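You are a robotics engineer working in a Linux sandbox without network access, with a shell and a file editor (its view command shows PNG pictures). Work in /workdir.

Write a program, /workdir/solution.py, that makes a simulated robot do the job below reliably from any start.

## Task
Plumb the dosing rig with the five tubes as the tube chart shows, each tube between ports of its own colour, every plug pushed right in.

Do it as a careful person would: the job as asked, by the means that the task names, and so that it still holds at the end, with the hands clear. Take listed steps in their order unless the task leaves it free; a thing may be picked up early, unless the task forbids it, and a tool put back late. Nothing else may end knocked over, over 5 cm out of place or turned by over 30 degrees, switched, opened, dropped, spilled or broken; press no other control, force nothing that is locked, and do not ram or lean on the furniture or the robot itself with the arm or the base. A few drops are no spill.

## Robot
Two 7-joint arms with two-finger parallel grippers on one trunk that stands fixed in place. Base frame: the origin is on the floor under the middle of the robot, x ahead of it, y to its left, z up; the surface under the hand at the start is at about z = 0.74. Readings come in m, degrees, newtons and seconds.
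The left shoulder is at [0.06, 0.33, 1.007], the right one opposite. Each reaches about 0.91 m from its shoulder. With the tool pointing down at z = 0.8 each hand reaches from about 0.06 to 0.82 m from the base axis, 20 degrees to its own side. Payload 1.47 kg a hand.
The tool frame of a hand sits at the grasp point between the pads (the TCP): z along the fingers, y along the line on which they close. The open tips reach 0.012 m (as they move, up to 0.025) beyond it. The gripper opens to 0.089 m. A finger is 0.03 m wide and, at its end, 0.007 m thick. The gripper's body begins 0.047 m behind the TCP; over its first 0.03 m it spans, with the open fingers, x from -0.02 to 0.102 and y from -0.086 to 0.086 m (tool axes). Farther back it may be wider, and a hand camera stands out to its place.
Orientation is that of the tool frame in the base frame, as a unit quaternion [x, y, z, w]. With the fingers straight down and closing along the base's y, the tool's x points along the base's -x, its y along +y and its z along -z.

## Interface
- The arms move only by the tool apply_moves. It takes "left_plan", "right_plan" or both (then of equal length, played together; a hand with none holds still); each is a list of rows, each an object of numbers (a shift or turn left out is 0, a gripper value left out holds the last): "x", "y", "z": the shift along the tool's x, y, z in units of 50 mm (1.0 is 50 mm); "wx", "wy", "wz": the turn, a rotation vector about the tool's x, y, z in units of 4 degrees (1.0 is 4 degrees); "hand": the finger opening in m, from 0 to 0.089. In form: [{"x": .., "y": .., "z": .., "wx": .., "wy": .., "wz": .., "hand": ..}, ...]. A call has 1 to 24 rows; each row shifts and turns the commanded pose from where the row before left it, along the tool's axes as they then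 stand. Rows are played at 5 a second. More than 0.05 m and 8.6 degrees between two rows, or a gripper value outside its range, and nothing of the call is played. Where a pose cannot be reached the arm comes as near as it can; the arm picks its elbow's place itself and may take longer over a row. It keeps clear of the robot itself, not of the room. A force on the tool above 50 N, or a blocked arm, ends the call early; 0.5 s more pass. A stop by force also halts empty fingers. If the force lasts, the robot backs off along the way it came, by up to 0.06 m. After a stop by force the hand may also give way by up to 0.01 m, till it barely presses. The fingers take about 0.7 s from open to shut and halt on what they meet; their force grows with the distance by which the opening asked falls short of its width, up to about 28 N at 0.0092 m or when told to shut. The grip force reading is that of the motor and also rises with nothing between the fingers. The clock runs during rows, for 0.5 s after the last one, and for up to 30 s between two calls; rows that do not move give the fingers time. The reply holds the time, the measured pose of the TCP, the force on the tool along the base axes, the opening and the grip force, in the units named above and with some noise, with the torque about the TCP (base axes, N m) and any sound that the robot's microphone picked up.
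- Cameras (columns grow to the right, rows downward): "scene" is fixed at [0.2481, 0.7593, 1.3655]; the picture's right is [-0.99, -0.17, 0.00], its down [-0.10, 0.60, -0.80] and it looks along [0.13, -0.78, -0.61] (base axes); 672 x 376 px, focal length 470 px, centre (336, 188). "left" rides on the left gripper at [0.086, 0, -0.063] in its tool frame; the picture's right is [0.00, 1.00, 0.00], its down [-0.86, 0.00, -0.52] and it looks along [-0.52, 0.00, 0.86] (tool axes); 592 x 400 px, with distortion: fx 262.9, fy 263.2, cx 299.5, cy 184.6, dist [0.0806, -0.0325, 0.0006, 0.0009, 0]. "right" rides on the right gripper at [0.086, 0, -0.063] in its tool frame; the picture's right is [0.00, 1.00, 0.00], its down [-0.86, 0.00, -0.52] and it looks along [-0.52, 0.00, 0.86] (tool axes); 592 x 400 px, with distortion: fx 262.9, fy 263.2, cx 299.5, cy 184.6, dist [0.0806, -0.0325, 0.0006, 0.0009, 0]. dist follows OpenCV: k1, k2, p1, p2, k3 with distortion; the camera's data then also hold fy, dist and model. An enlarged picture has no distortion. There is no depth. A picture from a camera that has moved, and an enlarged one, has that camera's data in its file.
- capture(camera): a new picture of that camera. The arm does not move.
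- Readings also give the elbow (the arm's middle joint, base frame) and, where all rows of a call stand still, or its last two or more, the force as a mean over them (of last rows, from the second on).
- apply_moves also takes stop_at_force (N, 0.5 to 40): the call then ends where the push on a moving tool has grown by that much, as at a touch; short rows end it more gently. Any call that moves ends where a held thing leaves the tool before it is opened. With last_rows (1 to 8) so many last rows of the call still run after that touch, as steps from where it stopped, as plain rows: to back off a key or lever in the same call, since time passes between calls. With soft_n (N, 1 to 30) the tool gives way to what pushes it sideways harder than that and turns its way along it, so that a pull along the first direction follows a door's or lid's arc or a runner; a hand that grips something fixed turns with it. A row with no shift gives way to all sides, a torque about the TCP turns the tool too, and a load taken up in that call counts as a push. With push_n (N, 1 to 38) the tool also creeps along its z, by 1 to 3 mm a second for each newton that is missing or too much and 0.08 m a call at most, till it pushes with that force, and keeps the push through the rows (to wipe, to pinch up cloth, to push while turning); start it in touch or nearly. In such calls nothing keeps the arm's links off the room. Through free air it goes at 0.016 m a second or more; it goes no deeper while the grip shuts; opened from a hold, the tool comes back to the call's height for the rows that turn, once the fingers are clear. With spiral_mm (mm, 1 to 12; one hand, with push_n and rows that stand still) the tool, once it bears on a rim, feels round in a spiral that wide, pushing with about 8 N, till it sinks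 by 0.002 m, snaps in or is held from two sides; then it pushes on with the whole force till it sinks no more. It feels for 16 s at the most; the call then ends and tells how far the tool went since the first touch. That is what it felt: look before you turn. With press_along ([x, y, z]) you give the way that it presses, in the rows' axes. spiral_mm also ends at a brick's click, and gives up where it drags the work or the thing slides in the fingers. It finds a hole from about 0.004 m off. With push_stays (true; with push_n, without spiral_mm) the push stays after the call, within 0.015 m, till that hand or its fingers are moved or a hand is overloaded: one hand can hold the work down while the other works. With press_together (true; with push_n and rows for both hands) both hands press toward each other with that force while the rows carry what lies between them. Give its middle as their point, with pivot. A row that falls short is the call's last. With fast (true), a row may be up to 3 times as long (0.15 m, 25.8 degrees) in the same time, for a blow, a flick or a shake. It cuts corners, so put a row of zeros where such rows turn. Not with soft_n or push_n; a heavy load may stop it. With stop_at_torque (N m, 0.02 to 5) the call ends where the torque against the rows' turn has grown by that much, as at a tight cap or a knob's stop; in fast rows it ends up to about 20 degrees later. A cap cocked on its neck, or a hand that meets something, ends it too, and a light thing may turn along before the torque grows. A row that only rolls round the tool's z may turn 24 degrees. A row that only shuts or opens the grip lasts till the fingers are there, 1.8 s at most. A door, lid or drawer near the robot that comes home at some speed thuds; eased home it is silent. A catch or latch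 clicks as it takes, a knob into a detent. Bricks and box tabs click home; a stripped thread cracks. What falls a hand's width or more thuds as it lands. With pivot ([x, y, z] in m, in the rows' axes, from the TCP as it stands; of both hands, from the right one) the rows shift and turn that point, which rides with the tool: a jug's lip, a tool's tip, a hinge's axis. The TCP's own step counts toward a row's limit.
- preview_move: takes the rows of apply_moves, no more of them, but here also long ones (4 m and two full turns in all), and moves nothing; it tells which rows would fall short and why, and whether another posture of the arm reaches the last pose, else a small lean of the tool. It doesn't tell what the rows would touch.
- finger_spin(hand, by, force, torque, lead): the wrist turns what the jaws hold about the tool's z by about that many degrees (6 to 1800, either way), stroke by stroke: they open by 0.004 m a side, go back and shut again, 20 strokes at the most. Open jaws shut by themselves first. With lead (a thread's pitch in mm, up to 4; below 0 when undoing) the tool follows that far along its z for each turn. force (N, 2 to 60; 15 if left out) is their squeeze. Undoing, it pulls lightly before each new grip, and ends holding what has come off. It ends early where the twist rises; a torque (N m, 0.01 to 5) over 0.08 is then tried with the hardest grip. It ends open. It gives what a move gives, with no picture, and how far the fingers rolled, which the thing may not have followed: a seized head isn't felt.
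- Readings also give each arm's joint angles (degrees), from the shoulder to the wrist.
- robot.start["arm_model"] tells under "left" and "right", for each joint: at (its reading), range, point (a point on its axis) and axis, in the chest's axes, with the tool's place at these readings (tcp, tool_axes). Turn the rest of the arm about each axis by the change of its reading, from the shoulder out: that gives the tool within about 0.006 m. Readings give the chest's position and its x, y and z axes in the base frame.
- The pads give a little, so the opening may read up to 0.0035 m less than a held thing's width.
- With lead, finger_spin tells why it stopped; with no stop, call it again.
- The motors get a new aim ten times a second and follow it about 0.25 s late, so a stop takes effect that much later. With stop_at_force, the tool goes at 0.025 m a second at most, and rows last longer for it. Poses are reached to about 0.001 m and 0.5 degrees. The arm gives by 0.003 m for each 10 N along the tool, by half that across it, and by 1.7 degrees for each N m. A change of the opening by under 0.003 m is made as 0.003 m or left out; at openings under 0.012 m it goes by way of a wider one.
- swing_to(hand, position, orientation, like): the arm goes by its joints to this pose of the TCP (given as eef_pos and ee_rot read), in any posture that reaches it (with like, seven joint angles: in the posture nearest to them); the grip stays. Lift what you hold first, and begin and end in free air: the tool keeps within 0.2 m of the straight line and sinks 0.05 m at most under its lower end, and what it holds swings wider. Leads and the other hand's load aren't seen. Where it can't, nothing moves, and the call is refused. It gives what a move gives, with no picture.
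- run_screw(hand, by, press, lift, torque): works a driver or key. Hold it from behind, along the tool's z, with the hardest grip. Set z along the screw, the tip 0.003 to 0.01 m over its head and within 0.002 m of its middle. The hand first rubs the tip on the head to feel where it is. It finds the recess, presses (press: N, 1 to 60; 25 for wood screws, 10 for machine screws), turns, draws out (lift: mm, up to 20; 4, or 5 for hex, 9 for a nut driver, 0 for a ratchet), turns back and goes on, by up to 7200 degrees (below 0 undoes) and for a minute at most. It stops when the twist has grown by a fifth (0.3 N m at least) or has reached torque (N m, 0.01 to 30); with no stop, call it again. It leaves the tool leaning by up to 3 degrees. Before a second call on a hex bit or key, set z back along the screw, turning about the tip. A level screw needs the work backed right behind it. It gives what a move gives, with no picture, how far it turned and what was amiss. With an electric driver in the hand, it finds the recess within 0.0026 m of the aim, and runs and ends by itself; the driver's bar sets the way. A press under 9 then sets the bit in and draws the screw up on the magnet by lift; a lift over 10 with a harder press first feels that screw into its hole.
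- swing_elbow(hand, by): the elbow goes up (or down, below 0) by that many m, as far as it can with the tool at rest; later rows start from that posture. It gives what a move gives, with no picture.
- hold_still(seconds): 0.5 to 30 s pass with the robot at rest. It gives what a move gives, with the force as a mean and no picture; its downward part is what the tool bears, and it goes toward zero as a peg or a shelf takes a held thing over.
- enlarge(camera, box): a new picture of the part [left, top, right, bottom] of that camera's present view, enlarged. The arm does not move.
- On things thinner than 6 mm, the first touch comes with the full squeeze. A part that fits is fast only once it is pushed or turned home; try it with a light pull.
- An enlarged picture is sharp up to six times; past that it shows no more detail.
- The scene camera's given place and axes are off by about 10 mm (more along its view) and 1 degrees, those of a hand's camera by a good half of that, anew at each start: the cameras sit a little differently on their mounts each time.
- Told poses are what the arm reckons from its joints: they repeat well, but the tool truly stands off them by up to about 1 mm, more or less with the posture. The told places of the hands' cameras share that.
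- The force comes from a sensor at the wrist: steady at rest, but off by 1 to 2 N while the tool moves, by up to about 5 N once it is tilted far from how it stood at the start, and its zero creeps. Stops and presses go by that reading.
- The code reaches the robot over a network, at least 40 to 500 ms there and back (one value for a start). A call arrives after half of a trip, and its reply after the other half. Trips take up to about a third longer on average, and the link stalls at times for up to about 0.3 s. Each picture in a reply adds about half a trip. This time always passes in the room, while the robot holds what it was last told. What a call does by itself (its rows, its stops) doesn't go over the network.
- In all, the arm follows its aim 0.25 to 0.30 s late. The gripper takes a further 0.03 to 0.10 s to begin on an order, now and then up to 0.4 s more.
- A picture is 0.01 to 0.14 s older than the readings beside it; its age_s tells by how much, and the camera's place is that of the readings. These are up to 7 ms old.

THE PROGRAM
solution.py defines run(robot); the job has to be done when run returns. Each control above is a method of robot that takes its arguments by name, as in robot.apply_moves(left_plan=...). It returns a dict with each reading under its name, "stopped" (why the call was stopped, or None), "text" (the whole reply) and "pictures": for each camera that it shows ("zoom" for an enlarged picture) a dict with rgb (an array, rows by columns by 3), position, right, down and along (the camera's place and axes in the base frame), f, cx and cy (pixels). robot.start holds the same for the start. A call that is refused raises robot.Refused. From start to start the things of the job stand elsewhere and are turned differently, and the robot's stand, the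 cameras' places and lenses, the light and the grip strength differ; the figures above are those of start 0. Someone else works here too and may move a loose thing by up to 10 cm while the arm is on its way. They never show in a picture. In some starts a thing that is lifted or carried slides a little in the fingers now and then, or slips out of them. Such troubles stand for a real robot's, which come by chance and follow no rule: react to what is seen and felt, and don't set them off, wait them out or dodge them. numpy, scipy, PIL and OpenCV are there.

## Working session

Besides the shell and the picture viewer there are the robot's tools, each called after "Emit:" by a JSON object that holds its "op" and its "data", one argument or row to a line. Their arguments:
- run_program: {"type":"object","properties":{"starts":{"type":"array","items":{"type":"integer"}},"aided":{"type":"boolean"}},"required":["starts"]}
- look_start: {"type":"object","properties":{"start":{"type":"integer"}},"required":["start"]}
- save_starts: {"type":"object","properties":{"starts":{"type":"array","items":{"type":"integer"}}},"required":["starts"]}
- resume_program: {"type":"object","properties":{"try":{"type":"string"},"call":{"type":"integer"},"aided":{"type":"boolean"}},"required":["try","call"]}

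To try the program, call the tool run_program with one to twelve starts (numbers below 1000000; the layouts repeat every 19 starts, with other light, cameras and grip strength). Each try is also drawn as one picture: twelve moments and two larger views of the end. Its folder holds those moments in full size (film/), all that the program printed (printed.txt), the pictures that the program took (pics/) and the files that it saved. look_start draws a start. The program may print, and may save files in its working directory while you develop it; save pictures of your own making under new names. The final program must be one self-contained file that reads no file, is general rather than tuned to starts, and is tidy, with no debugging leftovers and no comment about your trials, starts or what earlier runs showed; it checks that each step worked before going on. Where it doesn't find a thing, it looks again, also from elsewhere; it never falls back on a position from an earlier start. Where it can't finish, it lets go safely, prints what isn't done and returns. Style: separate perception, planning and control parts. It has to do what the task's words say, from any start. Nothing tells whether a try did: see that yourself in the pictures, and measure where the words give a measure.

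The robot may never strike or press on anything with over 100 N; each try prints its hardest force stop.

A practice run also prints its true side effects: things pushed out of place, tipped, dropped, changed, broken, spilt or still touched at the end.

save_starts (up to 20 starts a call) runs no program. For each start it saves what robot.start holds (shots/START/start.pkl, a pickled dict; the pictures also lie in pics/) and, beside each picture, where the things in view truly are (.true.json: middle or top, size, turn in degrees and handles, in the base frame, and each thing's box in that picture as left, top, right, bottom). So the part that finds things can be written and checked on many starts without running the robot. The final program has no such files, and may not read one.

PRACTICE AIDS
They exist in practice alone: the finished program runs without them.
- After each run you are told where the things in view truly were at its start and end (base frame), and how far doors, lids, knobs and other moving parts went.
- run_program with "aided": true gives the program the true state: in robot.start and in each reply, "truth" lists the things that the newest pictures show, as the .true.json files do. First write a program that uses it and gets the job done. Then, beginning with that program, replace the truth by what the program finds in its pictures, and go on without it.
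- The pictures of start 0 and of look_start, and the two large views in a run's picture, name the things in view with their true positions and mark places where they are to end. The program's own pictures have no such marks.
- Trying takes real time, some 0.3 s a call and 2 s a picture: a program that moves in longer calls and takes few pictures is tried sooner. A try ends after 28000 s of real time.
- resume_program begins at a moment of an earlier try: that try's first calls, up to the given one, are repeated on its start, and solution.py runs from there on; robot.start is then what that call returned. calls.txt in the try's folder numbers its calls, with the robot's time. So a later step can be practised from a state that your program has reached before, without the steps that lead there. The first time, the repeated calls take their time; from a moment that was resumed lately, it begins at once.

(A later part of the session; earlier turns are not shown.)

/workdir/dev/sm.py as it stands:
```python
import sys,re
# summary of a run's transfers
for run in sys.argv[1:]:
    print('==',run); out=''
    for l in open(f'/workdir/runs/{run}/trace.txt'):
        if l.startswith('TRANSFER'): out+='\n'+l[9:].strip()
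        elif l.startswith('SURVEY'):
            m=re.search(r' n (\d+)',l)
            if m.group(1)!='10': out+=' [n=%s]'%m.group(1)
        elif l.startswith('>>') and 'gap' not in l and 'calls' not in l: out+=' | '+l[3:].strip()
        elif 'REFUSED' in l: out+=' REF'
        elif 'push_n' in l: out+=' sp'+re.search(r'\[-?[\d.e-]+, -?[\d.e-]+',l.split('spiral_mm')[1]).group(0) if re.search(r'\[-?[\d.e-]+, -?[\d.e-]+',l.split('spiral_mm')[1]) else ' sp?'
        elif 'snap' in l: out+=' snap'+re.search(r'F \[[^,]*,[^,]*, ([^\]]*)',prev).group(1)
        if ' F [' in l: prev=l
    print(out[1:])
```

Emit:
{"op": "run_program", "data": {
  "starts": [109,71,14,90,128,33],
  "aided": true
}}

```text
start 109: the program ran to its end; ended at 1107 s after 618 calls; force stops 0; side effects: none; picture: runs/031_start109/film.png
truly, at the start (base frame, m): green tube middle [0.282, 0.049, 0.743]; green tube plug middle [0.297, 0.205, 0.747], turned 174.0 degrees; green tube plug middle [0.27, -0.108, 0.747], turned -4.0 degrees; blue tube middle [0.272, -0.07, 0.75]; blue tube plug middle [0.33, 0.072, 0.747], turned -35.0 degrees; blue tube plug middle [0.265, -0.224, 0.747], turned -170.0 degrees; green tube middle [0.377, 0.099, 0.743]; green tube plug middle [0.397, 0.255, 0.747], turned 172.0 degrees; green tube plug middle [0.359, -0.057, 0.747], turned -6.0 degrees; blue tube middle [0.282, 0.004, 0.747]; blue tube plug middle [0.337, 0.15, 0.748], turned -22.0 degrees; blue tube plug middle [0.202, -0.121, 0.717], turned -142.0 degrees; yellow tube middle [0.446, 0.084, 0.743]; yellow tube plug middle [0.44, 0.241, 0.747], turned 175.0 degrees; yellow tube plug middle [0.453, -0.073, 0.747], turned 6.0 degrees; tube chart middle [0.748, 0.034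, 0.873], turned -101.0 degrees
truly, at the end (base frame, m): green tube middle [0.53, 0.135, 0.89]; green tube plug middle [0.53, 0.205, 0.816], turned 43.0 degrees; green tube plug middle [0.528, 0.058, 0.806], turned -166.0 degrees; blue tube middle [0.53, -0.12, 0.882]; blue tube plug middle [0.528, -0.068, 0.806], turned 110.0 degrees; blue tube plug middle [0.542, -0.165, 0.79], turned 2.0 degrees; green tube middle [0.541, -0.069, 0.882]; green tube plug middle [0.528, -0.026, 0.806], turned 52.0 degrees; green tube plug middle [0.542, -0.125, 0.79], turned -146.0 degrees; blue tube middle [0.535, 0.064, 0.894]; blue tube plug middle [0.53, 0.13, 0.816], turned -52.0 degrees; blue tube plug middle [0.528, 0.016, 0.807], turned -153.0 degrees; yellow tube middle [0.54, -0.23, 0.89]; yellow tube plug middle [0.534, -0.295, 0.83], turned 47.0 degrees; yellow tube plug middle [0.542, -0.205, 0.79], turned -176.0 degrees; pressure bar middle [0.33, -0.695, 0.754], turned -88.0 degrees
all ten plugs are home
calls 616 wall 1864 cpu 175

start 71: the program ran to its end; ended at 1179 s after 594 calls; force stops 0; side effects: none; picture: runs/031_start71/film.png
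truly, at the start (base frame, m): green tube middle [0.282, 0.049, 0.743]; green tube plug middle [0.297, 0.205, 0.747], turned 174.0 degrees; green tube plug middle [0.27, -0.108, 0.747], turned -4.0 degrees; blue tube middle [0.272, -0.07, 0.75]; blue tube plug middle [0.33, 0.072, 0.747], turned -35.0 degrees; blue tube plug middle [0.265, -0.224, 0.747], turned -170.0 degrees; green tube middle [0.377, 0.099, 0.743]; green tube plug middle [0.397, 0.255, 0.747], turned 172.0 degrees; green tube plug middle [0.359, -0.057, 0.747], turned -6.0 degrees; blue tube middle [0.282, 0.004, 0.747]; blue tube plug middle [0.336, 0.15, 0.748], turned -21.0 degrees; blue tube plug middle [0.202, -0.12, 0.717], turned -142.0 degrees; yellow tube middle [0.446, 0.084, 0.743]; yellow tube plug middle [0.44, 0.241, 0.747], turned 175.0 degrees; yellow tube plug middle [0.453, -0.073, 0.747], turned 6.0 degrees; white felt pad middle [0.48, -0.53, 0.755], turned -87.0 degrees
truly, at the end (base frame, m): green tube middle [0.536, -0.083, 0.882]; green tube plug middle [0.528, -0.026, 0.806], turned -13.0 degrees; green tube plug middle [0.542, -0.125, 0.79], turned 131.0 degrees; blue tube middle [0.539, -0.127, 0.88]; blue tube plug middle [0.528, -0.068, 0.806], turned 42.0 degrees; blue tube plug middle [0.542, -0.165, 0.79], turned 61.0 degrees; green tube middle [0.529, 0.137, 0.89]; green tube plug middle [0.529, 0.205, 0.816], turned 75.0 degrees; green tube plug middle [0.528, 0.058, 0.806], turned -161.0 degrees; blue tube middle [0.534, 0.064, 0.894]; blue tube plug middle [0.53, 0.13, 0.816], turned -38.0 degrees; blue tube plug middle [0.528, 0.016, 0.806], turned -148.0 degrees; yellow tube middle [0.538, -0.229, 0.89]; yellow tube plug middle [0.534, -0.295, 0.83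], turned 50.0 degrees; yellow tube plug middle [0.542, -0.205, 0.79], turned -157.0 degrees; pressure bar middle [0.33, -0.695, 0.754], turned -88.0 degrees
all ten plugs are home
calls 594 wall 1963 cpu 158

start 14: the program ran to its end; ended at 1399 s after 745 calls; force stops 0; side effects: do blue tube1 b on the floor; picture: runs/031_start14/film.png
truly, at the start (base frame, m): green tube middle [0.282, 0.049, 0.743]; green tube plug middle [0.297, 0.205, 0.747], turned 174.0 degrees; green tube plug middle [0.27, -0.108, 0.747], turned -4.0 degrees; blue tube middle [0.272, -0.07, 0.75]; blue tube plug middle [0.33, 0.072, 0.747], turned -35.0 degrees; blue tube plug middle [0.265, -0.224, 0.747], turned -170.0 degrees; green tube middle [0.377, 0.099, 0.743]; green tube plug middle [0.397, 0.255, 0.747], turned 172.0 degrees; green tube plug middle [0.359, -0.057, 0.747], turned -6.0 degrees; blue tube middle [0.282, 0.004, 0.747]; blue tube plug middle [0.336, 0.15, 0.748], turned -21.0 degrees; blue tube plug middle [0.202, -0.12, 0.717], turned -142.0 degrees; yellow tube middle [0.446, 0.084, 0.743]; yellow tube plug middle [0.44, 0.241, 0.747], turned 175.0 degrees; yellow tube plug middle [0.453, -0.073, 0.747], turned 6.0 degrees; purple carpet specimen middle [0.41, 0.425, 0.745], turned -92.0 degrees
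truly, at the end (base frame, m): green tube middle [0.53, 0.136, 0.89]; green tube plug middle [0.53, 0.205, 0.816], turned 63.0 degrees; green tube plug middle [0.528, 0.058, 0.806], turned -172.0 degrees; green tube middle [0.54, -0.069, 0.882]; green tube plug middle [0.527, -0.026, 0.806], turned 62.0 degrees; green tube plug middle [0.542, -0.125, 0.79], turned -148.0 degrees; blue tube middle [0.534, 0.065, 0.894]; blue tube plug middle [0.53, 0.13, 0.816], turned -18.0 degrees; blue tube plug middle [0.528, 0.016, 0.806], turned -172.0 degrees; yellow tube middle [0.536, -0.229, 0.89]; yellow tube plug middle [0.534, -0.295, 0.83], turned 76.0 degrees; yellow tube plug middle [0.542, -0.205, 0.79], turned 180.0 degrees; pressure bar middle [0.33, -0.695, 0.754], turned -88.0 degrees; hold-down frame middle [0.313, 0.44, 0.744], turned -89.0 degrees; blue ring weight middle [0.4, 0.585, 0.751], turned -90.0 degrees
setback: the yellow plug has turned too far in the fingers
not done: pump OUT blue has no plug; mixer IN blue has no plug
calls 739 wall 3531 cpu 197

start 90: the program ran to its end; ended at 1286 s after 606 calls; force stops 0; side effects: none; picture: runs/031_start90/film.png
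truly, at the start (base frame, m): green tube middle [0.282, 0.049, 0.743]; green tube plug middle [0.297, 0.205, 0.747], turned 174.0 degrees; green tube plug middle [0.27, -0.108, 0.747], turned -4.0 degrees; blue tube middle [0.272, -0.07, 0.75]; blue tube plug middle [0.33, 0.072, 0.747], turned -35.0 degrees; blue tube plug middle [0.265, -0.224, 0.747], turned -170.0 degrees; green tube middle [0.377, 0.099, 0.743]; green tube plug middle [0.397, 0.255, 0.747], turned 172.0 degrees; green tube plug middle [0.359, -0.057, 0.747], turned -6.0 degrees; blue tube middle [0.282, 0.004, 0.747]; blue tube plug middle [0.336, 0.15, 0.748], turned -21.0 degrees; blue tube plug middle [0.202, -0.12, 0.717], turned -142.0 degrees; yellow tube middle [0.446, 0.084, 0.743]; yellow tube plug middle [0.44, 0.241, 0.747], turned 175.0 degrees; yellow tube plug middle [0.453, -0.073, 0.747], turned 6.0 degrees; tube chart middle [0.748, 0.034, 0.873], turned -101.0 degrees
truly, at the end (base frame, m): green tube middle [0.528, 0.136, 0.89]; green tube plug middle [0.529, 0.205, 0.816], turned 96.0 degrees; green tube plug middle [0.528, 0.058, 0.806], turned -161.0 degrees; blue tube middle [0.535, -0.122, 0.881]; blue tube plug middle [0.528, -0.068, 0.806], turned 80.0 degrees; blue tube plug middle [0.542, -0.165, 0.79], turned 36.0 degrees; green tube middle [0.535, -0.083, 0.882]; green tube plug middle [0.528, -0.026, 0.806], turned -11.0 degrees; green tube plug middle [0.542, -0.125, 0.79], turned 114.0 degrees; blue tube middle [0.534, 0.065, 0.894]; blue tube plug middle [0.53, 0.13, 0.816], turned -40.0 degrees; blue tube plug middle [0.528, 0.016, 0.806], turned -149.0 degrees; yellow tube middle [0.539, -0.23, 0.89]; yellow tube plug middle [0.534, -0.295, 0.83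], turned 47.0 degrees; yellow tube plug middle [0.542, -0.205, 0.79], turned 169.0 degrees; pressure bar middle [0.33, -0.695, 0.754], turned -88.0 degrees
all ten plugs are home
calls 605 wall 2052 cpu 163

start 128: the program ran to its end; ended at 1323 s after 643 calls; force stops 0; side effects: none; picture: runs/031_start128/film.png
truly, at the start (base frame, m): green tube middle [0.282, 0.049, 0.743]; green tube plug middle [0.297, 0.205, 0.747], turned 174.0 degrees; green tube plug middle [0.27, -0.108, 0.747], turned -4.0 degrees; blue tube middle [0.272, -0.07, 0.75]; blue tube plug middle [0.33, 0.072, 0.747], turned -35.0 degrees; blue tube plug middle [0.265, -0.224, 0.747], turned -170.0 degrees; green tube middle [0.377, 0.099, 0.743]; green tube plug middle [0.397, 0.255, 0.747], turned 172.0 degrees; green tube plug middle [0.359, -0.057, 0.747], turned -6.0 degrees; blue tube middle [0.282, 0.004, 0.747]; blue tube plug middle [0.336, 0.15, 0.748], turned -21.0 degrees; blue tube plug middle [0.202, -0.12, 0.717], turned -142.0 degrees; yellow tube middle [0.446, 0.084, 0.743]; yellow tube plug middle [0.44, 0.241, 0.747], turned 175.0 degrees; yellow tube plug middle [0.453, -0.073, 0.747], turned 6.0 degrees; white felt pad middle [0.555, -0.53, 0.755], turned -92.0 degrees
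truly, at the end (base frame, m): green tube middle [0.528, 0.136, 0.89]; green tube plug middle [0.53, 0.205, 0.816], turned 70.0 degrees; green tube plug middle [0.528, 0.058, 0.806], turned -156.0 degrees; blue tube middle [0.521, -0.127, 0.88]; blue tube plug middle [0.528, -0.068, 0.806], turned -112.0 degrees; blue tube plug middle [0.542, -0.165, 0.79], turned -169.0 degrees; green tube middle [0.54, -0.07, 0.882]; green tube plug middle [0.528, -0.026, 0.806], turned 68.0 degrees; green tube plug middle [0.542, -0.125, 0.791], turned -148.0 degrees; blue tube middle [0.533, 0.064, 0.894]; blue tube plug middle [0.53, 0.13, 0.816], turned -54.0 degrees; blue tube plug middle [0.528, 0.016, 0.806], turned -147.0 degrees; yellow tube middle [0.539, -0.23, 0.89]; yellow tube plug middle [0.534, -0.295, 0.83], turned 50.0 degrees; yellow tube plug middle [0.542, -0.205, 0.79], turned 175.0 degrees; pressure bar middle [0.33, -0.695, 0.754], turned -88.0 degrees
all ten plugs are home
calls 642 wall 2040 cpu 173

start 33: the program ran to its end; ended at 1367 s after 643 calls; force stops 0; side effects: none; picture: runs/031_start33/film.png
truly, at the start (base frame, m): green tube middle [0.282, 0.049, 0.743]; green tube plug middle [0.297, 0.205, 0.747], turned 174.0 degrees; green tube plug middle [0.27, -0.108, 0.747], turned -4.0 degrees; blue tube middle [0.272, -0.07, 0.75]; blue tube plug middle [0.33, 0.072, 0.747], turned -35.0 degrees; blue tube plug middle [0.265, -0.224, 0.747], turned -170.0 degrees; green tube middle [0.377, 0.099, 0.743]; green tube plug middle [0.397, 0.255, 0.747], turned 172.0 degrees; green tube plug middle [0.359, -0.057, 0.747], turned -6.0 degrees; blue tube middle [0.282, 0.004, 0.747]; blue tube plug middle [0.336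, 0.15, 0.748], turned -21.0 degrees; blue tube plug middle [0.202, -0.12, 0.717], turned -142.0 degrees; yellow tube middle [0.446, 0.084, 0.743]; yellow tube plug middle [0.44, 0.241, 0.747], turned 175.0 degrees; yellow tube plug middle [0.453, -0.073, 0.747], turned 6.0 degrees; tube chart middle [0.748, 0.034, 0.873], turned -101.0 degrees
truly, at the end (base frame, m): green tube middle [0.312, 0.052, 0.743]; green tube plug middle [0.37, 0.197, 0.748], turned 150.0 degrees; green tube plug middle [0.276, -0.101, 0.747], turned -6.0 degrees; blue tube middle [0.299, 0.061, 0.743]; blue tube plug middle [0.357, 0.206, 0.748], turned -26.0 degrees; blue tube plug middle [0.263, -0.091, 0.747], turned 171.0 degrees; green tube middle [0.537, -0.083, 0.883]; green tube plug middle [0.528, -0.026, 0.806], turned -44.0 degrees; green tube plug middle [0.542, -0.125, 0.79], turned 173.0 degrees; blue tube middle [0.54, -0.129, 0.881]; blue tube plug middle [0.528, -0.068, 0.806], turned -45.0 degrees; blue tube plug middle [0.542, -0.165, 0.79], turned 165.0 degrees; yellow tube middle [0.542, -0.231, 0.89]; yellow tube plug middle [0.534, -0.295, 0.83], turned 46.0 degrees; yellow tube plug middle [0.542, -0.205, 0.79], turned 174.0 degrees; pressure bar middle [0.33, -0.695, 0.754], turned -88.0 degrees
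setback: the fingers did not get down beside the green plug
setback: the fingers did not get down beside the blue plug
setback: the fingers did not get down beside the blue plug
setback: the fingers did not get down beside the green plug
setback: the fingers did not get down beside the green plug
setback: the fingers did not get down beside the blue plug
setback: the fingers did not get down beside the green plug
setback: the fingers did not get down beside the blue plug
setback: the fingers did not get down beside the green plug
setback: the fingers did not get down beside the green plug
setback: the fingers did not get down beside the blue plug
setback: the fingers did not get down beside the green plug
setback: the fingers did not get down beside the blue plug
not done: cleaner OUT has no plug; water OUT has no plug; pump IN green has no plug; pump IN blue has no plug
calls 643 wall 2030 cpu 288
```

```bash
cd /workdir && python3 dev/sm.py 031_start14 031_start33 031_start109 | cut -c1-200; cd dev && python3 t50.py 031_start14:1 031_start14:2 031_start14:3 031_start14:4 031_start14:5 031_start14:6 031_start33:1 031_start33:2 031_start33:3 031_start33:4 031_start33:6 031_start33:-1
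```

```text
== 031_start14
REF
r b [-0.19  0.15  0.01] dip -2 -> 1 cost 1.9 grip 0.3 sl 84 d4.6 o34 az 24 sp[-0.0003, 0.0002 snap22.4 [n=8]
r b [-0.09 -0.04  0.02] dip 37 -> 3 cost 1.2 grip 0.7 sl 84 d3.9 o34 az 0 sp[-0.0003, 0.0004 snap25.6 [n=8]
l g [-0.17 -0.05  0.01] dip 0 -> 6 cost 2.0 grip 0.4 sl 80 d4.2 o34 az -24 sp[-0.0013, -0.0007 snap17.4 [n=8]
r g [-0.1   0.08  0.02] dip 30 -> 4 cost 0.7 grip 0.0 sl 84 d8.6 o34 az 0 sp[0.0, 0.0003 snap24.9 [n=8]
r g [-0.26 -0.1   0.01] dip -3 -> 2 cost 2.7 grip 0.3 sl 84 d5.1 o34 az -12 REF REF sp[0.0002, 0.0013 snap12.6 [n=8]
r g [-0.12  0.24  0.02] dip 42 -> 0 cost 0.4 grip 0.1 sl 84 d8.6 o34 az 0 REF REF REF sp[-0.0007, -0.0004 snap29.1 [n=8]
r y [-0.09  0.24  0.01] dip 0 -> 9 cost 7.3 grip 0.7 sl 84 d4.4 o34 az -50 | setback: the yellow plug has turned too far in the fingers [n=8]
r y [-0.09  0.24  0.01] dip -3 -> 9 cost 6.9 grip 0.3 sl 84 d4.3 o34 az -50 sp[0.0001, -0.0005 snap15.7 [n=8]
l y [-0.12 -0.14  0.02] dip 46 -> 8 cost 0.3 grip 0.0 sl 80 d9.6 o34 az 0 sp[0.0, -0.0003 snap14.9 [n=8] [n=8] [n=8] [n=8] | not done: pump OUT blue has no plug; mixer IN blue has no plug
== 031_start33
l b [-0.19  0.15  0.01] dip -2 -> None cost 0.5 grip 0.3 sl 84 d4.5 o34 az 0
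l b [-0.08  0.31  0.  ] dip 0 -> 5 cost 3.1 grip 0.9 sl 84 d2.0 o34 az 12 sp[-0.0002, -0.0002 snap24.6
l b [-0.1  -0.25  0.02] dip 30 -> 7 cost 0.3 grip 0.0 sl 80 d9.6 o34 az 0 sp[-0.0008, 0.0003 snap21.1
r g [-0.13  0.26  0.01] dip 1 -> 4 cost 1.7 grip 0.2 sl 84 d5.8 o34 az 36 sp[-0.0005, 0.0001 snap22.5
l g [-0.09 -0.21  0.02] dip 32 -> 6 cost 1.1 grip 0.0 sl 80 d9.6 o34 az -12 sp[-0.0005, -0.0003 snap15.6
r y [-0.09  0.24  0.01] dip -3 -> 9 cost 7.1 grip 0.8 sl 84 d5.7 o34 az -50 sp[0.0001, 0.0006 snap10.7
l y [-0.06 -0.11  0.02] dip 31 -> 8 cost 0.5 grip 0.0 sl 80 d9.6 o34 az -12 sp[-0.0008, 0.0 snap15.7
l g [-0.25 -0.09  0.01] dip -3 -> 2 cost 10.0 grip 8.3 sl 84 d4.6 o34 az -36 | setback: the fingers did not get down beside the green plug
r b [-0.17  0.21  0.01] dip -3 -> 1 cost 11.9 grip 9.7 sl 84 d4.8 o34 az 24 | setback: the fingers did not get down beside the blue plug
r b [-0.26 -0.08  0.01] dip -3 -> 3 cost 13.1 grip 11.1 sl 84 d5.2 o34 az -12 | setback: the fingers did not get down beside the blue plug
r g [-0.25 -0.09  0.01] dip -3 -> 2 cost 10.5 grip 8.7 sl 84 d4.8 o34 az -12 | setback: the fingers did not get down beside the green plug
l g [-0.16  0.2   0.01] dip -3 -> 0 cost 17.7 grip 13.2 sl 84 d5.4 o34 az 36 | setback: the fingers did not get down beside the green plug
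r b [-0.17  0.21  0.01] dip -3 -> 1 cost 12.5 grip 10.5 sl 84 d5.7 o34 az 12 | setback: the fingers did not get down beside the blue plug
l g [-0.25 -0.09  0.01] dip -5 -> 2 cost 9.9 grip 8.3 sl 84 d5.4 o34 az -36 | setback: the fingers did not get down beside the green plug
r b [-0.26 -0.08  0.01] dip -4 -> 3 cost 13.3 grip 11.3 sl 84 d5.5 o34 az -12 | setback: the fingers did not get down beside the blue plug
r g [-0.16  0.2   0.01] dip -3 -> 0 cost 16.2 grip 12.2 sl 84 d4.4 o34 az 12 | setback: the fingers did not get down beside the green plug
l g [-0.16  0.2   0.01] dip -3 -> 2 cost 13.4 grip 10.4 sl 84 d5.3 o34 az -36 | setback: the fingers did not get down beside the green plug
l b [-0.17  0.21  0.01] dip -3 -> 1 cost 12.5 grip 9.1 sl 84 d3.0 o34 az 50 | setback: the fingers did not get down beside the blue plug
r g [-0.25 -0.09  0.01] dip -1 -> 2 cost 11.8 grip 9.3 sl 89 d3.8 o34 az -12 | setback: the fingers did not get down beside the green plug
l b [-0.26 -0.08  0.01] dip -2 -> 3 cost 15.5 grip 12.0 sl 84 d5.4 o34 az -24 | setback: the fingers did not get down beside the blue plug | not done: cleaner OUT has no plug; water OUT has no plug; p
== 031_start109
l b [-0.19  0.15  0.01] dip -2 -> None cost 0.4 grip 0.3 sl 84 d5.3 o34 az 0
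r b [-0.09  0.31  0.01] dip 0 -> 1 cost 2.2 grip 0.3 sl 84 d5.3 o34 az 24 sp[-0.0003, 0.0003 snap25.1
r b [-0.09 -0.05  0.02] dip 31 -> 3 cost 1.6 grip 1.1 sl 84 d3.8 o25 az 0 sp[0.0, -0.0003 snap26.4
l g [-0.16 -0.05  0.01] dip -2 -> 6 cost 2.2 grip 0.5 sl 80 d3.7 o34 az -24 sp[-0.0006, 0.0004 snap20.0
r g [-0.1   0.09  0.02] dip 25 -> 4 cost 0.9 grip 0.0 sl 84 d8.6 o34 az 0 sp[0.0, 0.0002 snap19.0
r g [-0.26 -0.1   0.01] dip -1 -> 2 cost 4.0 grip 1.6 sl 84 d4.7 o34 az -12 REF REF sp[-0.001, -0.0004 snap21.6 [n=9]
r g [-0.1   0.25  0.02] dip 31 -> 0 cost 0.3 grip 0.0 sl 84 d8.6 o34 az 0 sp[-0.0002, 0.0002 snap23.5
l b [-0.2   0.25  0.01] dip -4 -> 5 cost 2.8 grip 0.4 sl 84 d4.1 o34 az 12 sp[-0.0001, -0.0003 snap16.0
l b [-0.1  -0.24  0.02] dip 32 -> 7 cost 0.5 grip 0.0 sl 80 d9.6 o34 az -12 sp[-0.0005, 0.0003 snap20.5
r y [-0.09  0.24  0.01] dip -6 -> 9 cost 7.5 grip 1.0 sl 84 d6.0 o34 az -50 sp[0.0016, 0.0008 snap15.0
l y [-0.07 -0.11  0.02] dip 33 -> 8 cost 0.6 grip 0.0 sl 80 d9.6 o34 az -12 sp[-0.0001, -0.0006 snap16.5 | all ten plugs are home
```

View /workdir/dev/v1.png

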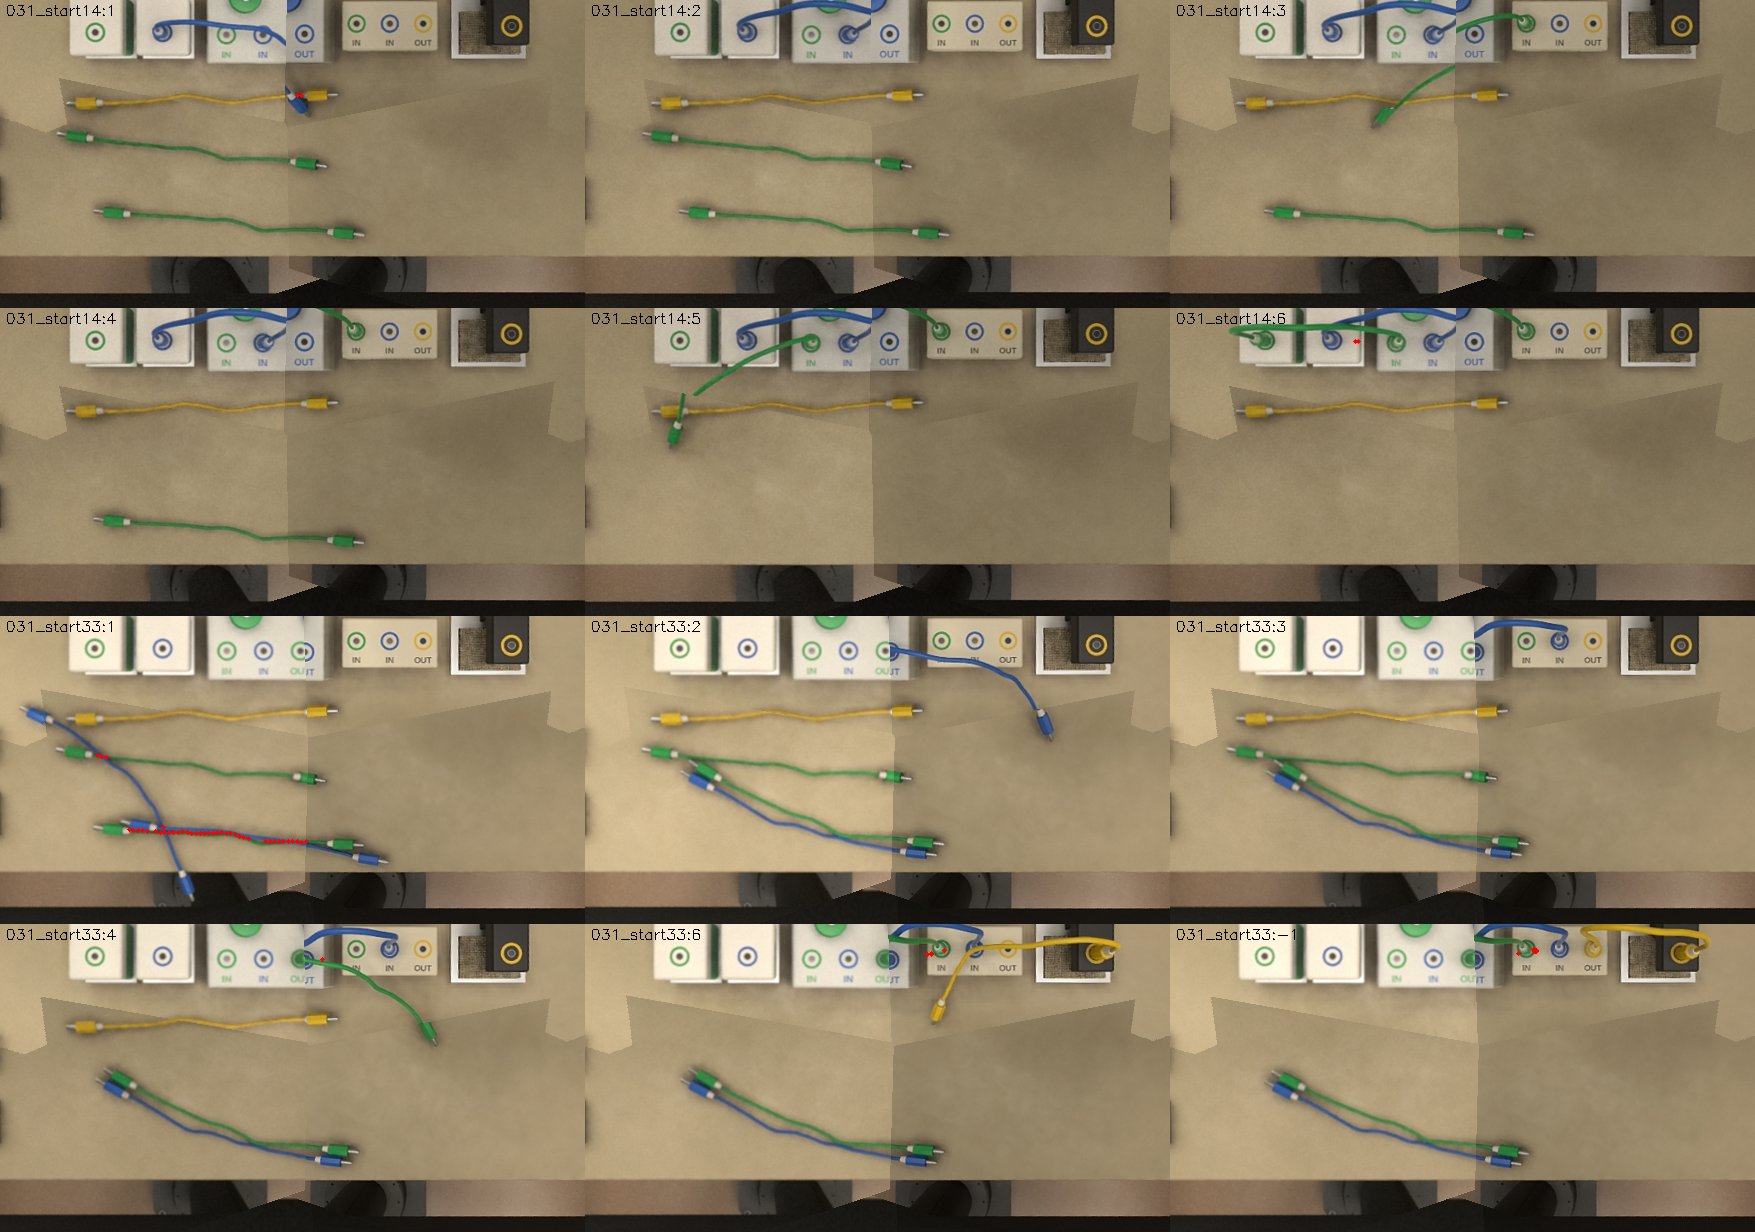

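```bash
cd /workdir && for r in runs/02[3-7]_* runs/03[01]_*; do python3 dev/sm.py $(basename $r) 2>/dev/null | grep -E "grip ([3-9]|1[0-9])\.[0-9]" | cut -c1-150 | sed "s/^/$(basename $r) /"; done | grep -v 031_start33; sed -n 95,264p src/p2.py
```

```text
023_start10 l g [-0.09  0.01  0.01] dip 2 -> 6 cost 6.7 grip 5.7 sl 80 az -12 sp[-0.002, -0.0003 snap22.3
023_start7 l g [-0.08  0.03  0.02] dip 33 -> 2 cost 4.9 grip 4.4 sl 84 az 0 sp[0.0, -0.0002 snap13.8
024_start0 l g [-0.13 -0.18  0.02] dip 36 -> 6 cost 6.5 grip 5.8 sl 80 az -12 (0, 0) sp[-0.0013, 0.0004 snap17.8
024_start13 r g [-0.1   0.25  0.02] dip 32 -> 0 cost 5.7 grip 5.3 sl 84 az -12 (0, 0) | setback: the green plug does not show between the fingers
024_start4 r b [-0.17  0.15  0.02] dip 36 -> 1 cost 3.9 grip 3.4 sl 70 az 0 (0, 0) | setback: the blue plug does not show between the fingers
024_start4 r b [-0.17  0.15  0.02] dip 27 -> 1 cost 4.8 grip 4.1 sl 84 az -12 (0, 0) sp[-0.0007, -0.0002 snap15.9
024_start6 l g [-0.05 -0.23  0.02] dip 39 -> 6 cost 7.8 grip 6.8 sl 70 az 0 (0, 0) | setback: the green plug does not show between the fingers [n=9]
024_start6 r y [-0.08  0.12  0.01] dip -1 -> 9 cost 8.1 grip 4.5 sl 84 az -50 (0, 0) sp[-0.0006, -0.0006 snap14.7 [n=9]
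025_start20 r g [-0.1   0.04  0.02] dip 29 -> 2 cost 5.8 grip 5.3 sl 70 d3.8 o34 az 0 (0, 1) sp[-0.0008, -0.0005 snap12.6
025_start21 l b [-0.06  0.22  0.02] dip 33 -> 1 cost 9.0 grip 6.4 sl 84 d4.3 o25 az -36 (0, 0) sp[-0.0001, -0.0007 snap19.2
025_start23 r y [-0.05 -0.18  0.01] dip -3 -> 9 cost 11.8 grip 3.3 sl 89 d3.2 o25 az 0 (2, 2) REF REF REF REF REF REF REF REF REF REF sp[-0.0002, 0.0004 snap23.5
025_start37 r g [-0.12  0.06  0.02] dip 30 -> 4 cost 3.8 grip 3.1 sl 84 d7.8 o34 az 0 (0, 0) sp[0.0013, 0.0002 snap12.4
026_start27 r b [-0.12  0.14  0.02] dip 37 -> 1 cost 4.8 grip 4.5 sl 89 d7.3 o34 az 0 (0, 0) sp[-0.0001, 0.0004 snap15.6
026_start32 l g [-0.08 -0.22  0.02] dip 32 -> 6 cost 5.7 grip 5.2 sl 80 d9.6 o34 az -12 (0, 0) sp[0.0018, 0.0001 snap13.8
026_start32 r b [-0.1   0.2   0.02] dip 32 -> 1 cost 5.2 grip 5.0 sl 84 d3.5 o25 az 0 (0, 0) sp[-0.0005, -0.0001 snap15.8
026_start37 r y [-0.06  0.22  0.01] dip 0 -> 9 cost 18.1 grip 8.8 sl 89 d3.2 o25 az -24 (4, 1) sp[0.0022, 0.0009 snap13.9
026_start56 r y [-0.06  0.22  0.01] dip -6 -> None cost 3.4 grip 3.1 sl 89 d-0.2 o25 az 0
027_start27 l y [-0.03 -0.1   0.02] dip 46 -> None cost 6.0 grip 5.8 sl 89 d0.3 o21 az 0
027_start34 r y [-0.03 -0.12  0.02] dip 53 -> None cost 3.7 grip 3.6 sl 89 d1.3 o34 az 0
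030_start128 l b [-0.24  0.02  0.01] dip -2 -> None cost 8.3 grip 8.3 sl 84 d5.0 o34 az 0 | setback: the fingers did not get down beside the blue plug
030_start14 r b [-0.08 -0.04  0.02] dip 43 -> 3 cost 5.8 grip 5.5 sl 70 d4.3 o34 az 0 sp[-0.0005, 0.0003 snap18.4
031_start128 r g [-0.26 -0.09  0.01] dip -13 -> 2 cost 10.0 grip 7.9 sl 84 d4.5 o34 az -12 sp[0.0004, 0.0006 snap16.7
031_start90 r b [-0.09 -0.04  0.02] dip 31 -> 3 cost 3.7 grip 3.2 sl 84 d4.1 o25 az 0 sp[-0.0002, 0.0001 snap22.4
        shoulder, upper, elbow, wrist = points[:, 0], points[:, 2], points[:, 3], points[:, 4]
        forearm = axes[:, 4] * np.sign(np.sum(axes[:, 4] * (wrist - elbow), 1, keepdims=True))
        links = [shoulder - 0.15 * UP, shoulder, 0.65 * shoulder + 0.35 * upper,
                 0.3 * shoulder + 0.7 * upper, elbow]
        links += [wrist - back * forearm for back in (0.30, 0.22, 0.14, 0.07, 0.0)]
        hand = [(0, 0, -0.255), (0, 0, -0.17), (0, 0, -0.105), (0, 0, -0.055), (0, 0, -0.005),
                (0.096, 0, -0.072)]
        return np.stack(links + [tcp + tool @ np.array(p) for p in hand], 1)


def segment_distance(points, ends):
    """Distance of points (..., 3) to each of some segments (n, 2, 3)."""
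    start, span = ends[:, 0], ends[:, 1] - ends[:, 0]
    offset = points[..., None, :] - start
    along = np.clip((offset * span).sum(-1) / np.maximum((span * span).sum(-1), 1e-12), 0, 1)
    return np.linalg.norm(offset - along[..., None] * span, axis=-1)


class Room:
    """What an arm has to keep clear of."""

    def __init__(self, arms):
        self.arms = arms
        self.rig = None
        self.gaps = {}                          # for each filled port, how far its plug stands out
        self.plugs = []
        self.tubes = np.zeros((0, 3))           # points along the tubes

    def show(self, plugs):
        self.plugs = plugs
        self.tubes = np.vstack([np.zeros((0, 3))] + [plug.tube for k, plug in enumerate(plugs)
                                                     if plug.tube is not None and plug.partner not in plugs[:k]])

    def without(self, plug):
        """The room with a plug's whole tube taken away."""
        room = Room(self.arms)
        room.rig, room.gaps = self.rig, self.gaps
        room.show([other for other in self.plugs if other not in (plug, plug.partner)])
        return room

    def bodies(self, but):
        """The plugs, but for some, as segments."""
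        return np.array([MAST] + [plug.at([COLLAR_END + 0.004, SPIGOT_END - 0.006])
                                  for plug in self.plugs if plug not in but])

    def standing(self, but):
        """The plugs in the ports, but for one port, as segments that take in the tube's stiff start."""
        return np.array([MAST] + [plug.at([COLLAR_END - 0.01, BODY_HALF]) for plug in self.plugs
                                  if plug.port not in (None, but)])

    def solid_distance(self, points):
        """Distance of points to the bench and the rig."""
        if self.rig is None:
            return points[..., 2] - TABLE_Z - 0.11 - 0.2 * (points[..., 0] > 0.64)
        return np.minimum(points[..., 2] - TABLE_Z, self.rig.distance(points))

    def arm_clearance(self, hand, q, other_q):
        """Least gap between the links and the room, the mast, the arm's base or the other arm."""
        arm = self.arms[hand]
        balls, radii, wrist = arm.balls(q), Arm.BALL_RADII, Arm.FIRST_WRIST_BALL
        gaps = [self.solid_distance(balls[:, 4:wrist + 3]) - (radii + Arm.HOUSINGS)[4:wrist + 3],
                segment_distance(balls[:, 2:], MAST[None])[..., 0] - radii[2:] - 0.04]
        own = np.linalg.norm(balls[:, wrist:, None] - balls[:, None, :4], axis=-1) - radii[wrist:, None] - radii[:4]
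        bones = arm.bones(q)
        middles = np.concatenate([bones[:, 2:], (bones[:, 2:-1] + bones[:, 3:]) / 2], 1)
        other = self.arms[other_hand(hand)].bones(other_q[None])[0]
        gaps += [own.reshape(len(q), -1),
                 segment_distance(middles, np.stack([other[:-1], other[1:]], 1)).min(2) - ARMS_APART]
        return np.concatenate(gaps, 1).min(1)

    def hand_clearance(self, hand, q, opening):
        """Least gap, less a margin, between a hand and the bench, the rig or the tubes."""
        arm = self.arms[hand]
        tcp, tool = arm.frames(q)[:2]
        skin = tcp[:, None] + hand_outline(opening)[::5] @ tool.transpose(0, 2, 1)
        gap = self.solid_distance(skin).min(1) - 0.015
        if self.gaps:
            gap = np.minimum(gap, self.rig.distance(skin, ARCHES).min(1))
        raised = self.tubes[self.tubes[:, 2] > TABLE_Z + 0.03]
        if len(raised):
            reach = np.linalg.norm(arm.balls(q)[:, -6:, None] - raised, axis=-1).min(2)
            gap = np.minimum(gap, (reach - Arm.BALL_RADII[-6:]).min(1))
        return gap

    def free_clearance(self, hand, q, other_q, opening):
        return np.minimum(self.arm_clearance(hand, q, other_q), self.hand_clearance(hand, q, opening))


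def other_hand(hand):
    return HANDS[1 - HANDS.index(hand)]


def is_parked(q):
    return np.abs(q - PARKED)[:6].max() < 0.3


SEEDS = np.radians([(j1, 10, j3, 120, j5, 65, j7) for j1, j3 in ((10, 0), (60, 0), (60, -40), (10, 40))
                    for j5 in (0, -100, 100) for j7 in (-140, -50, 50, 140)])


def plan_posture(room, hand, poses, q_now, other_q, opening):
    """The most comfortable free posture for one of some (position, axes, cost), or None."""
    arm, seeds = room.arms[hand], np.vstack([q_now, SEEDS])
    positions, axes, cost = (np.repeat(np.array(part), len(seeds), axis=0) for part in zip(*poses))
    q, miss = arm.solve(positions, axes, np.tile(seeds, (len(poses), 1)), steps=36, ease=0.3)
    gap = room.free_clearance(hand, q, other_q, opening)
    cost = cost + arm.strain(q)[0] + 0.08 * np.abs(q - q_now).sum(1) + 30 * np.clip(0.03 - gap, 0, None)
    cost[(miss > REACHED) | (gap < 0.0)] = np.inf
    return q[np.argmin(cost)] if np.isfinite(cost.min()) else None


def in_free_air(room, hand, q, other_q, opening):
    """The posture itself, or one with the hand lifted and drawn back if it is down among things."""
    arm = room.arms[hand]
    tcp, tool = arm.frames(q[None])[:2]
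    shifts = np.array([(-back, 0.0, up) for back in (0.0, 0.03, 0.07) for up in (0.05, 0.10, 0.16)])
    found, miss = arm.solve(tcp + shifts, tool, np.tile(q, (len(shifts), 1)), 10, 0.1)
    options = np.vstack([q, found])
    worth = (np.minimum(room.free_clearance(hand, options, other_q, opening), 0.03)
             - np.r_[0.0, 0.005 + 0.04 * np.linalg.norm(shifts, axis=1) + miss]
             - 0.004 * np.abs(options - q).max(1))
    return options[np.argmax(worth)]


def plan_escape(room, hand, q, other_q, opening, wanted):
    """A tool pose close by that brings a cramped arm nearer to a wanted clearance, or None."""
    arm = room.arms[hand]
    tcp, tool = arm.frames(q[None])[:2]
    steps = np.vstack([np.zeros(6), np.eye(6), -np.eye(6)]) * np.repeat([0.025, 0.12], 3)
    positions, axes = tcp + steps[:, :3], turn(steps[:, 3:]) @ tool
    options, miss = arm.solve(positions, axes, np.tile(q, (len(steps), 1)), 10)
    gap, hand_gap = room.arm_clearance(hand, options, other_q), room.hand_clearance(hand, options, opening)
    allowed = (miss < REACHED) & (hand_gap > min(hand_gap[0], 0.0) - 0.006)
    k = np.argmax(np.where(allowed, gap - 0.002 * steps.any(1), -np.inf))
    return (positions[k], axes[k]) if k and gap[0] < wanted else None


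def plan_route(room, hand, q_from, q_to, other_q, opening):
    """Postures to swing through so that the arm stays clear, or None."""
    leave, arrive = (in_free_air(room, hand, q, other_q, opening) for q in (q_from, q_to))
    vias = plan_crossing(room, hand, leave, arrive, other_q, opening)
    if vias is None:
        return None
    route = [q_from, leave, *vias, arrive, q_to]
    return [q for last, q in zip(route, route[1:]) if not np.array_equal(last, q)]


def plan_crossing(room, hand, q_from, q_to, other_q, opening):
    """The postures, if any, by which to go between two in free air. None if there is no way."""
    def gaps(starts, ends, count):
        share = np.linspace(0, 1, count)[:, None, None]
        q = (starts * (1 - share) + ends * share).reshape(-1, 7)
        return room.free_clearance(hand, q, other_q, opening).reshape(count, -1).min(0)

    needed = min(0.01, room.free_clearance(hand, np.array([q_from, q_to]), other_q, opening).min() - 0.003)
    if gaps(q_from, q_to, 24)[0] >= needed:
        return []
    arm, random = room.arms[hand], np.random.default_rng(0)
    for spread in (0.2, 0.35, 0.5, 0.8):
        share = random.uniform(0.05, 0.95, (60, 1))
        vias = q_from * (1 - share) + q_to * share + random.normal(0, spread, (60, 7))
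        vias[:, 1] -= spread
        vias = np.clip(vias, arm.easy[:, 0] - 0.2, arm.easy[:, 1] + 0.2)
        vias = vias[room.free_clearance(hand, vias, other_q, opening) > 0.02]
        length = np.linalg.norm(vias - q_from, axis=1) + np.linalg.norm(vias - q_to, axis=1)
        for via in vias[np.argsort(length)][:25]:
            if gaps(np.array([q_from, via]), np.array([via, q_to]), 20).min() >= needed:
                return [via]
    return None
```

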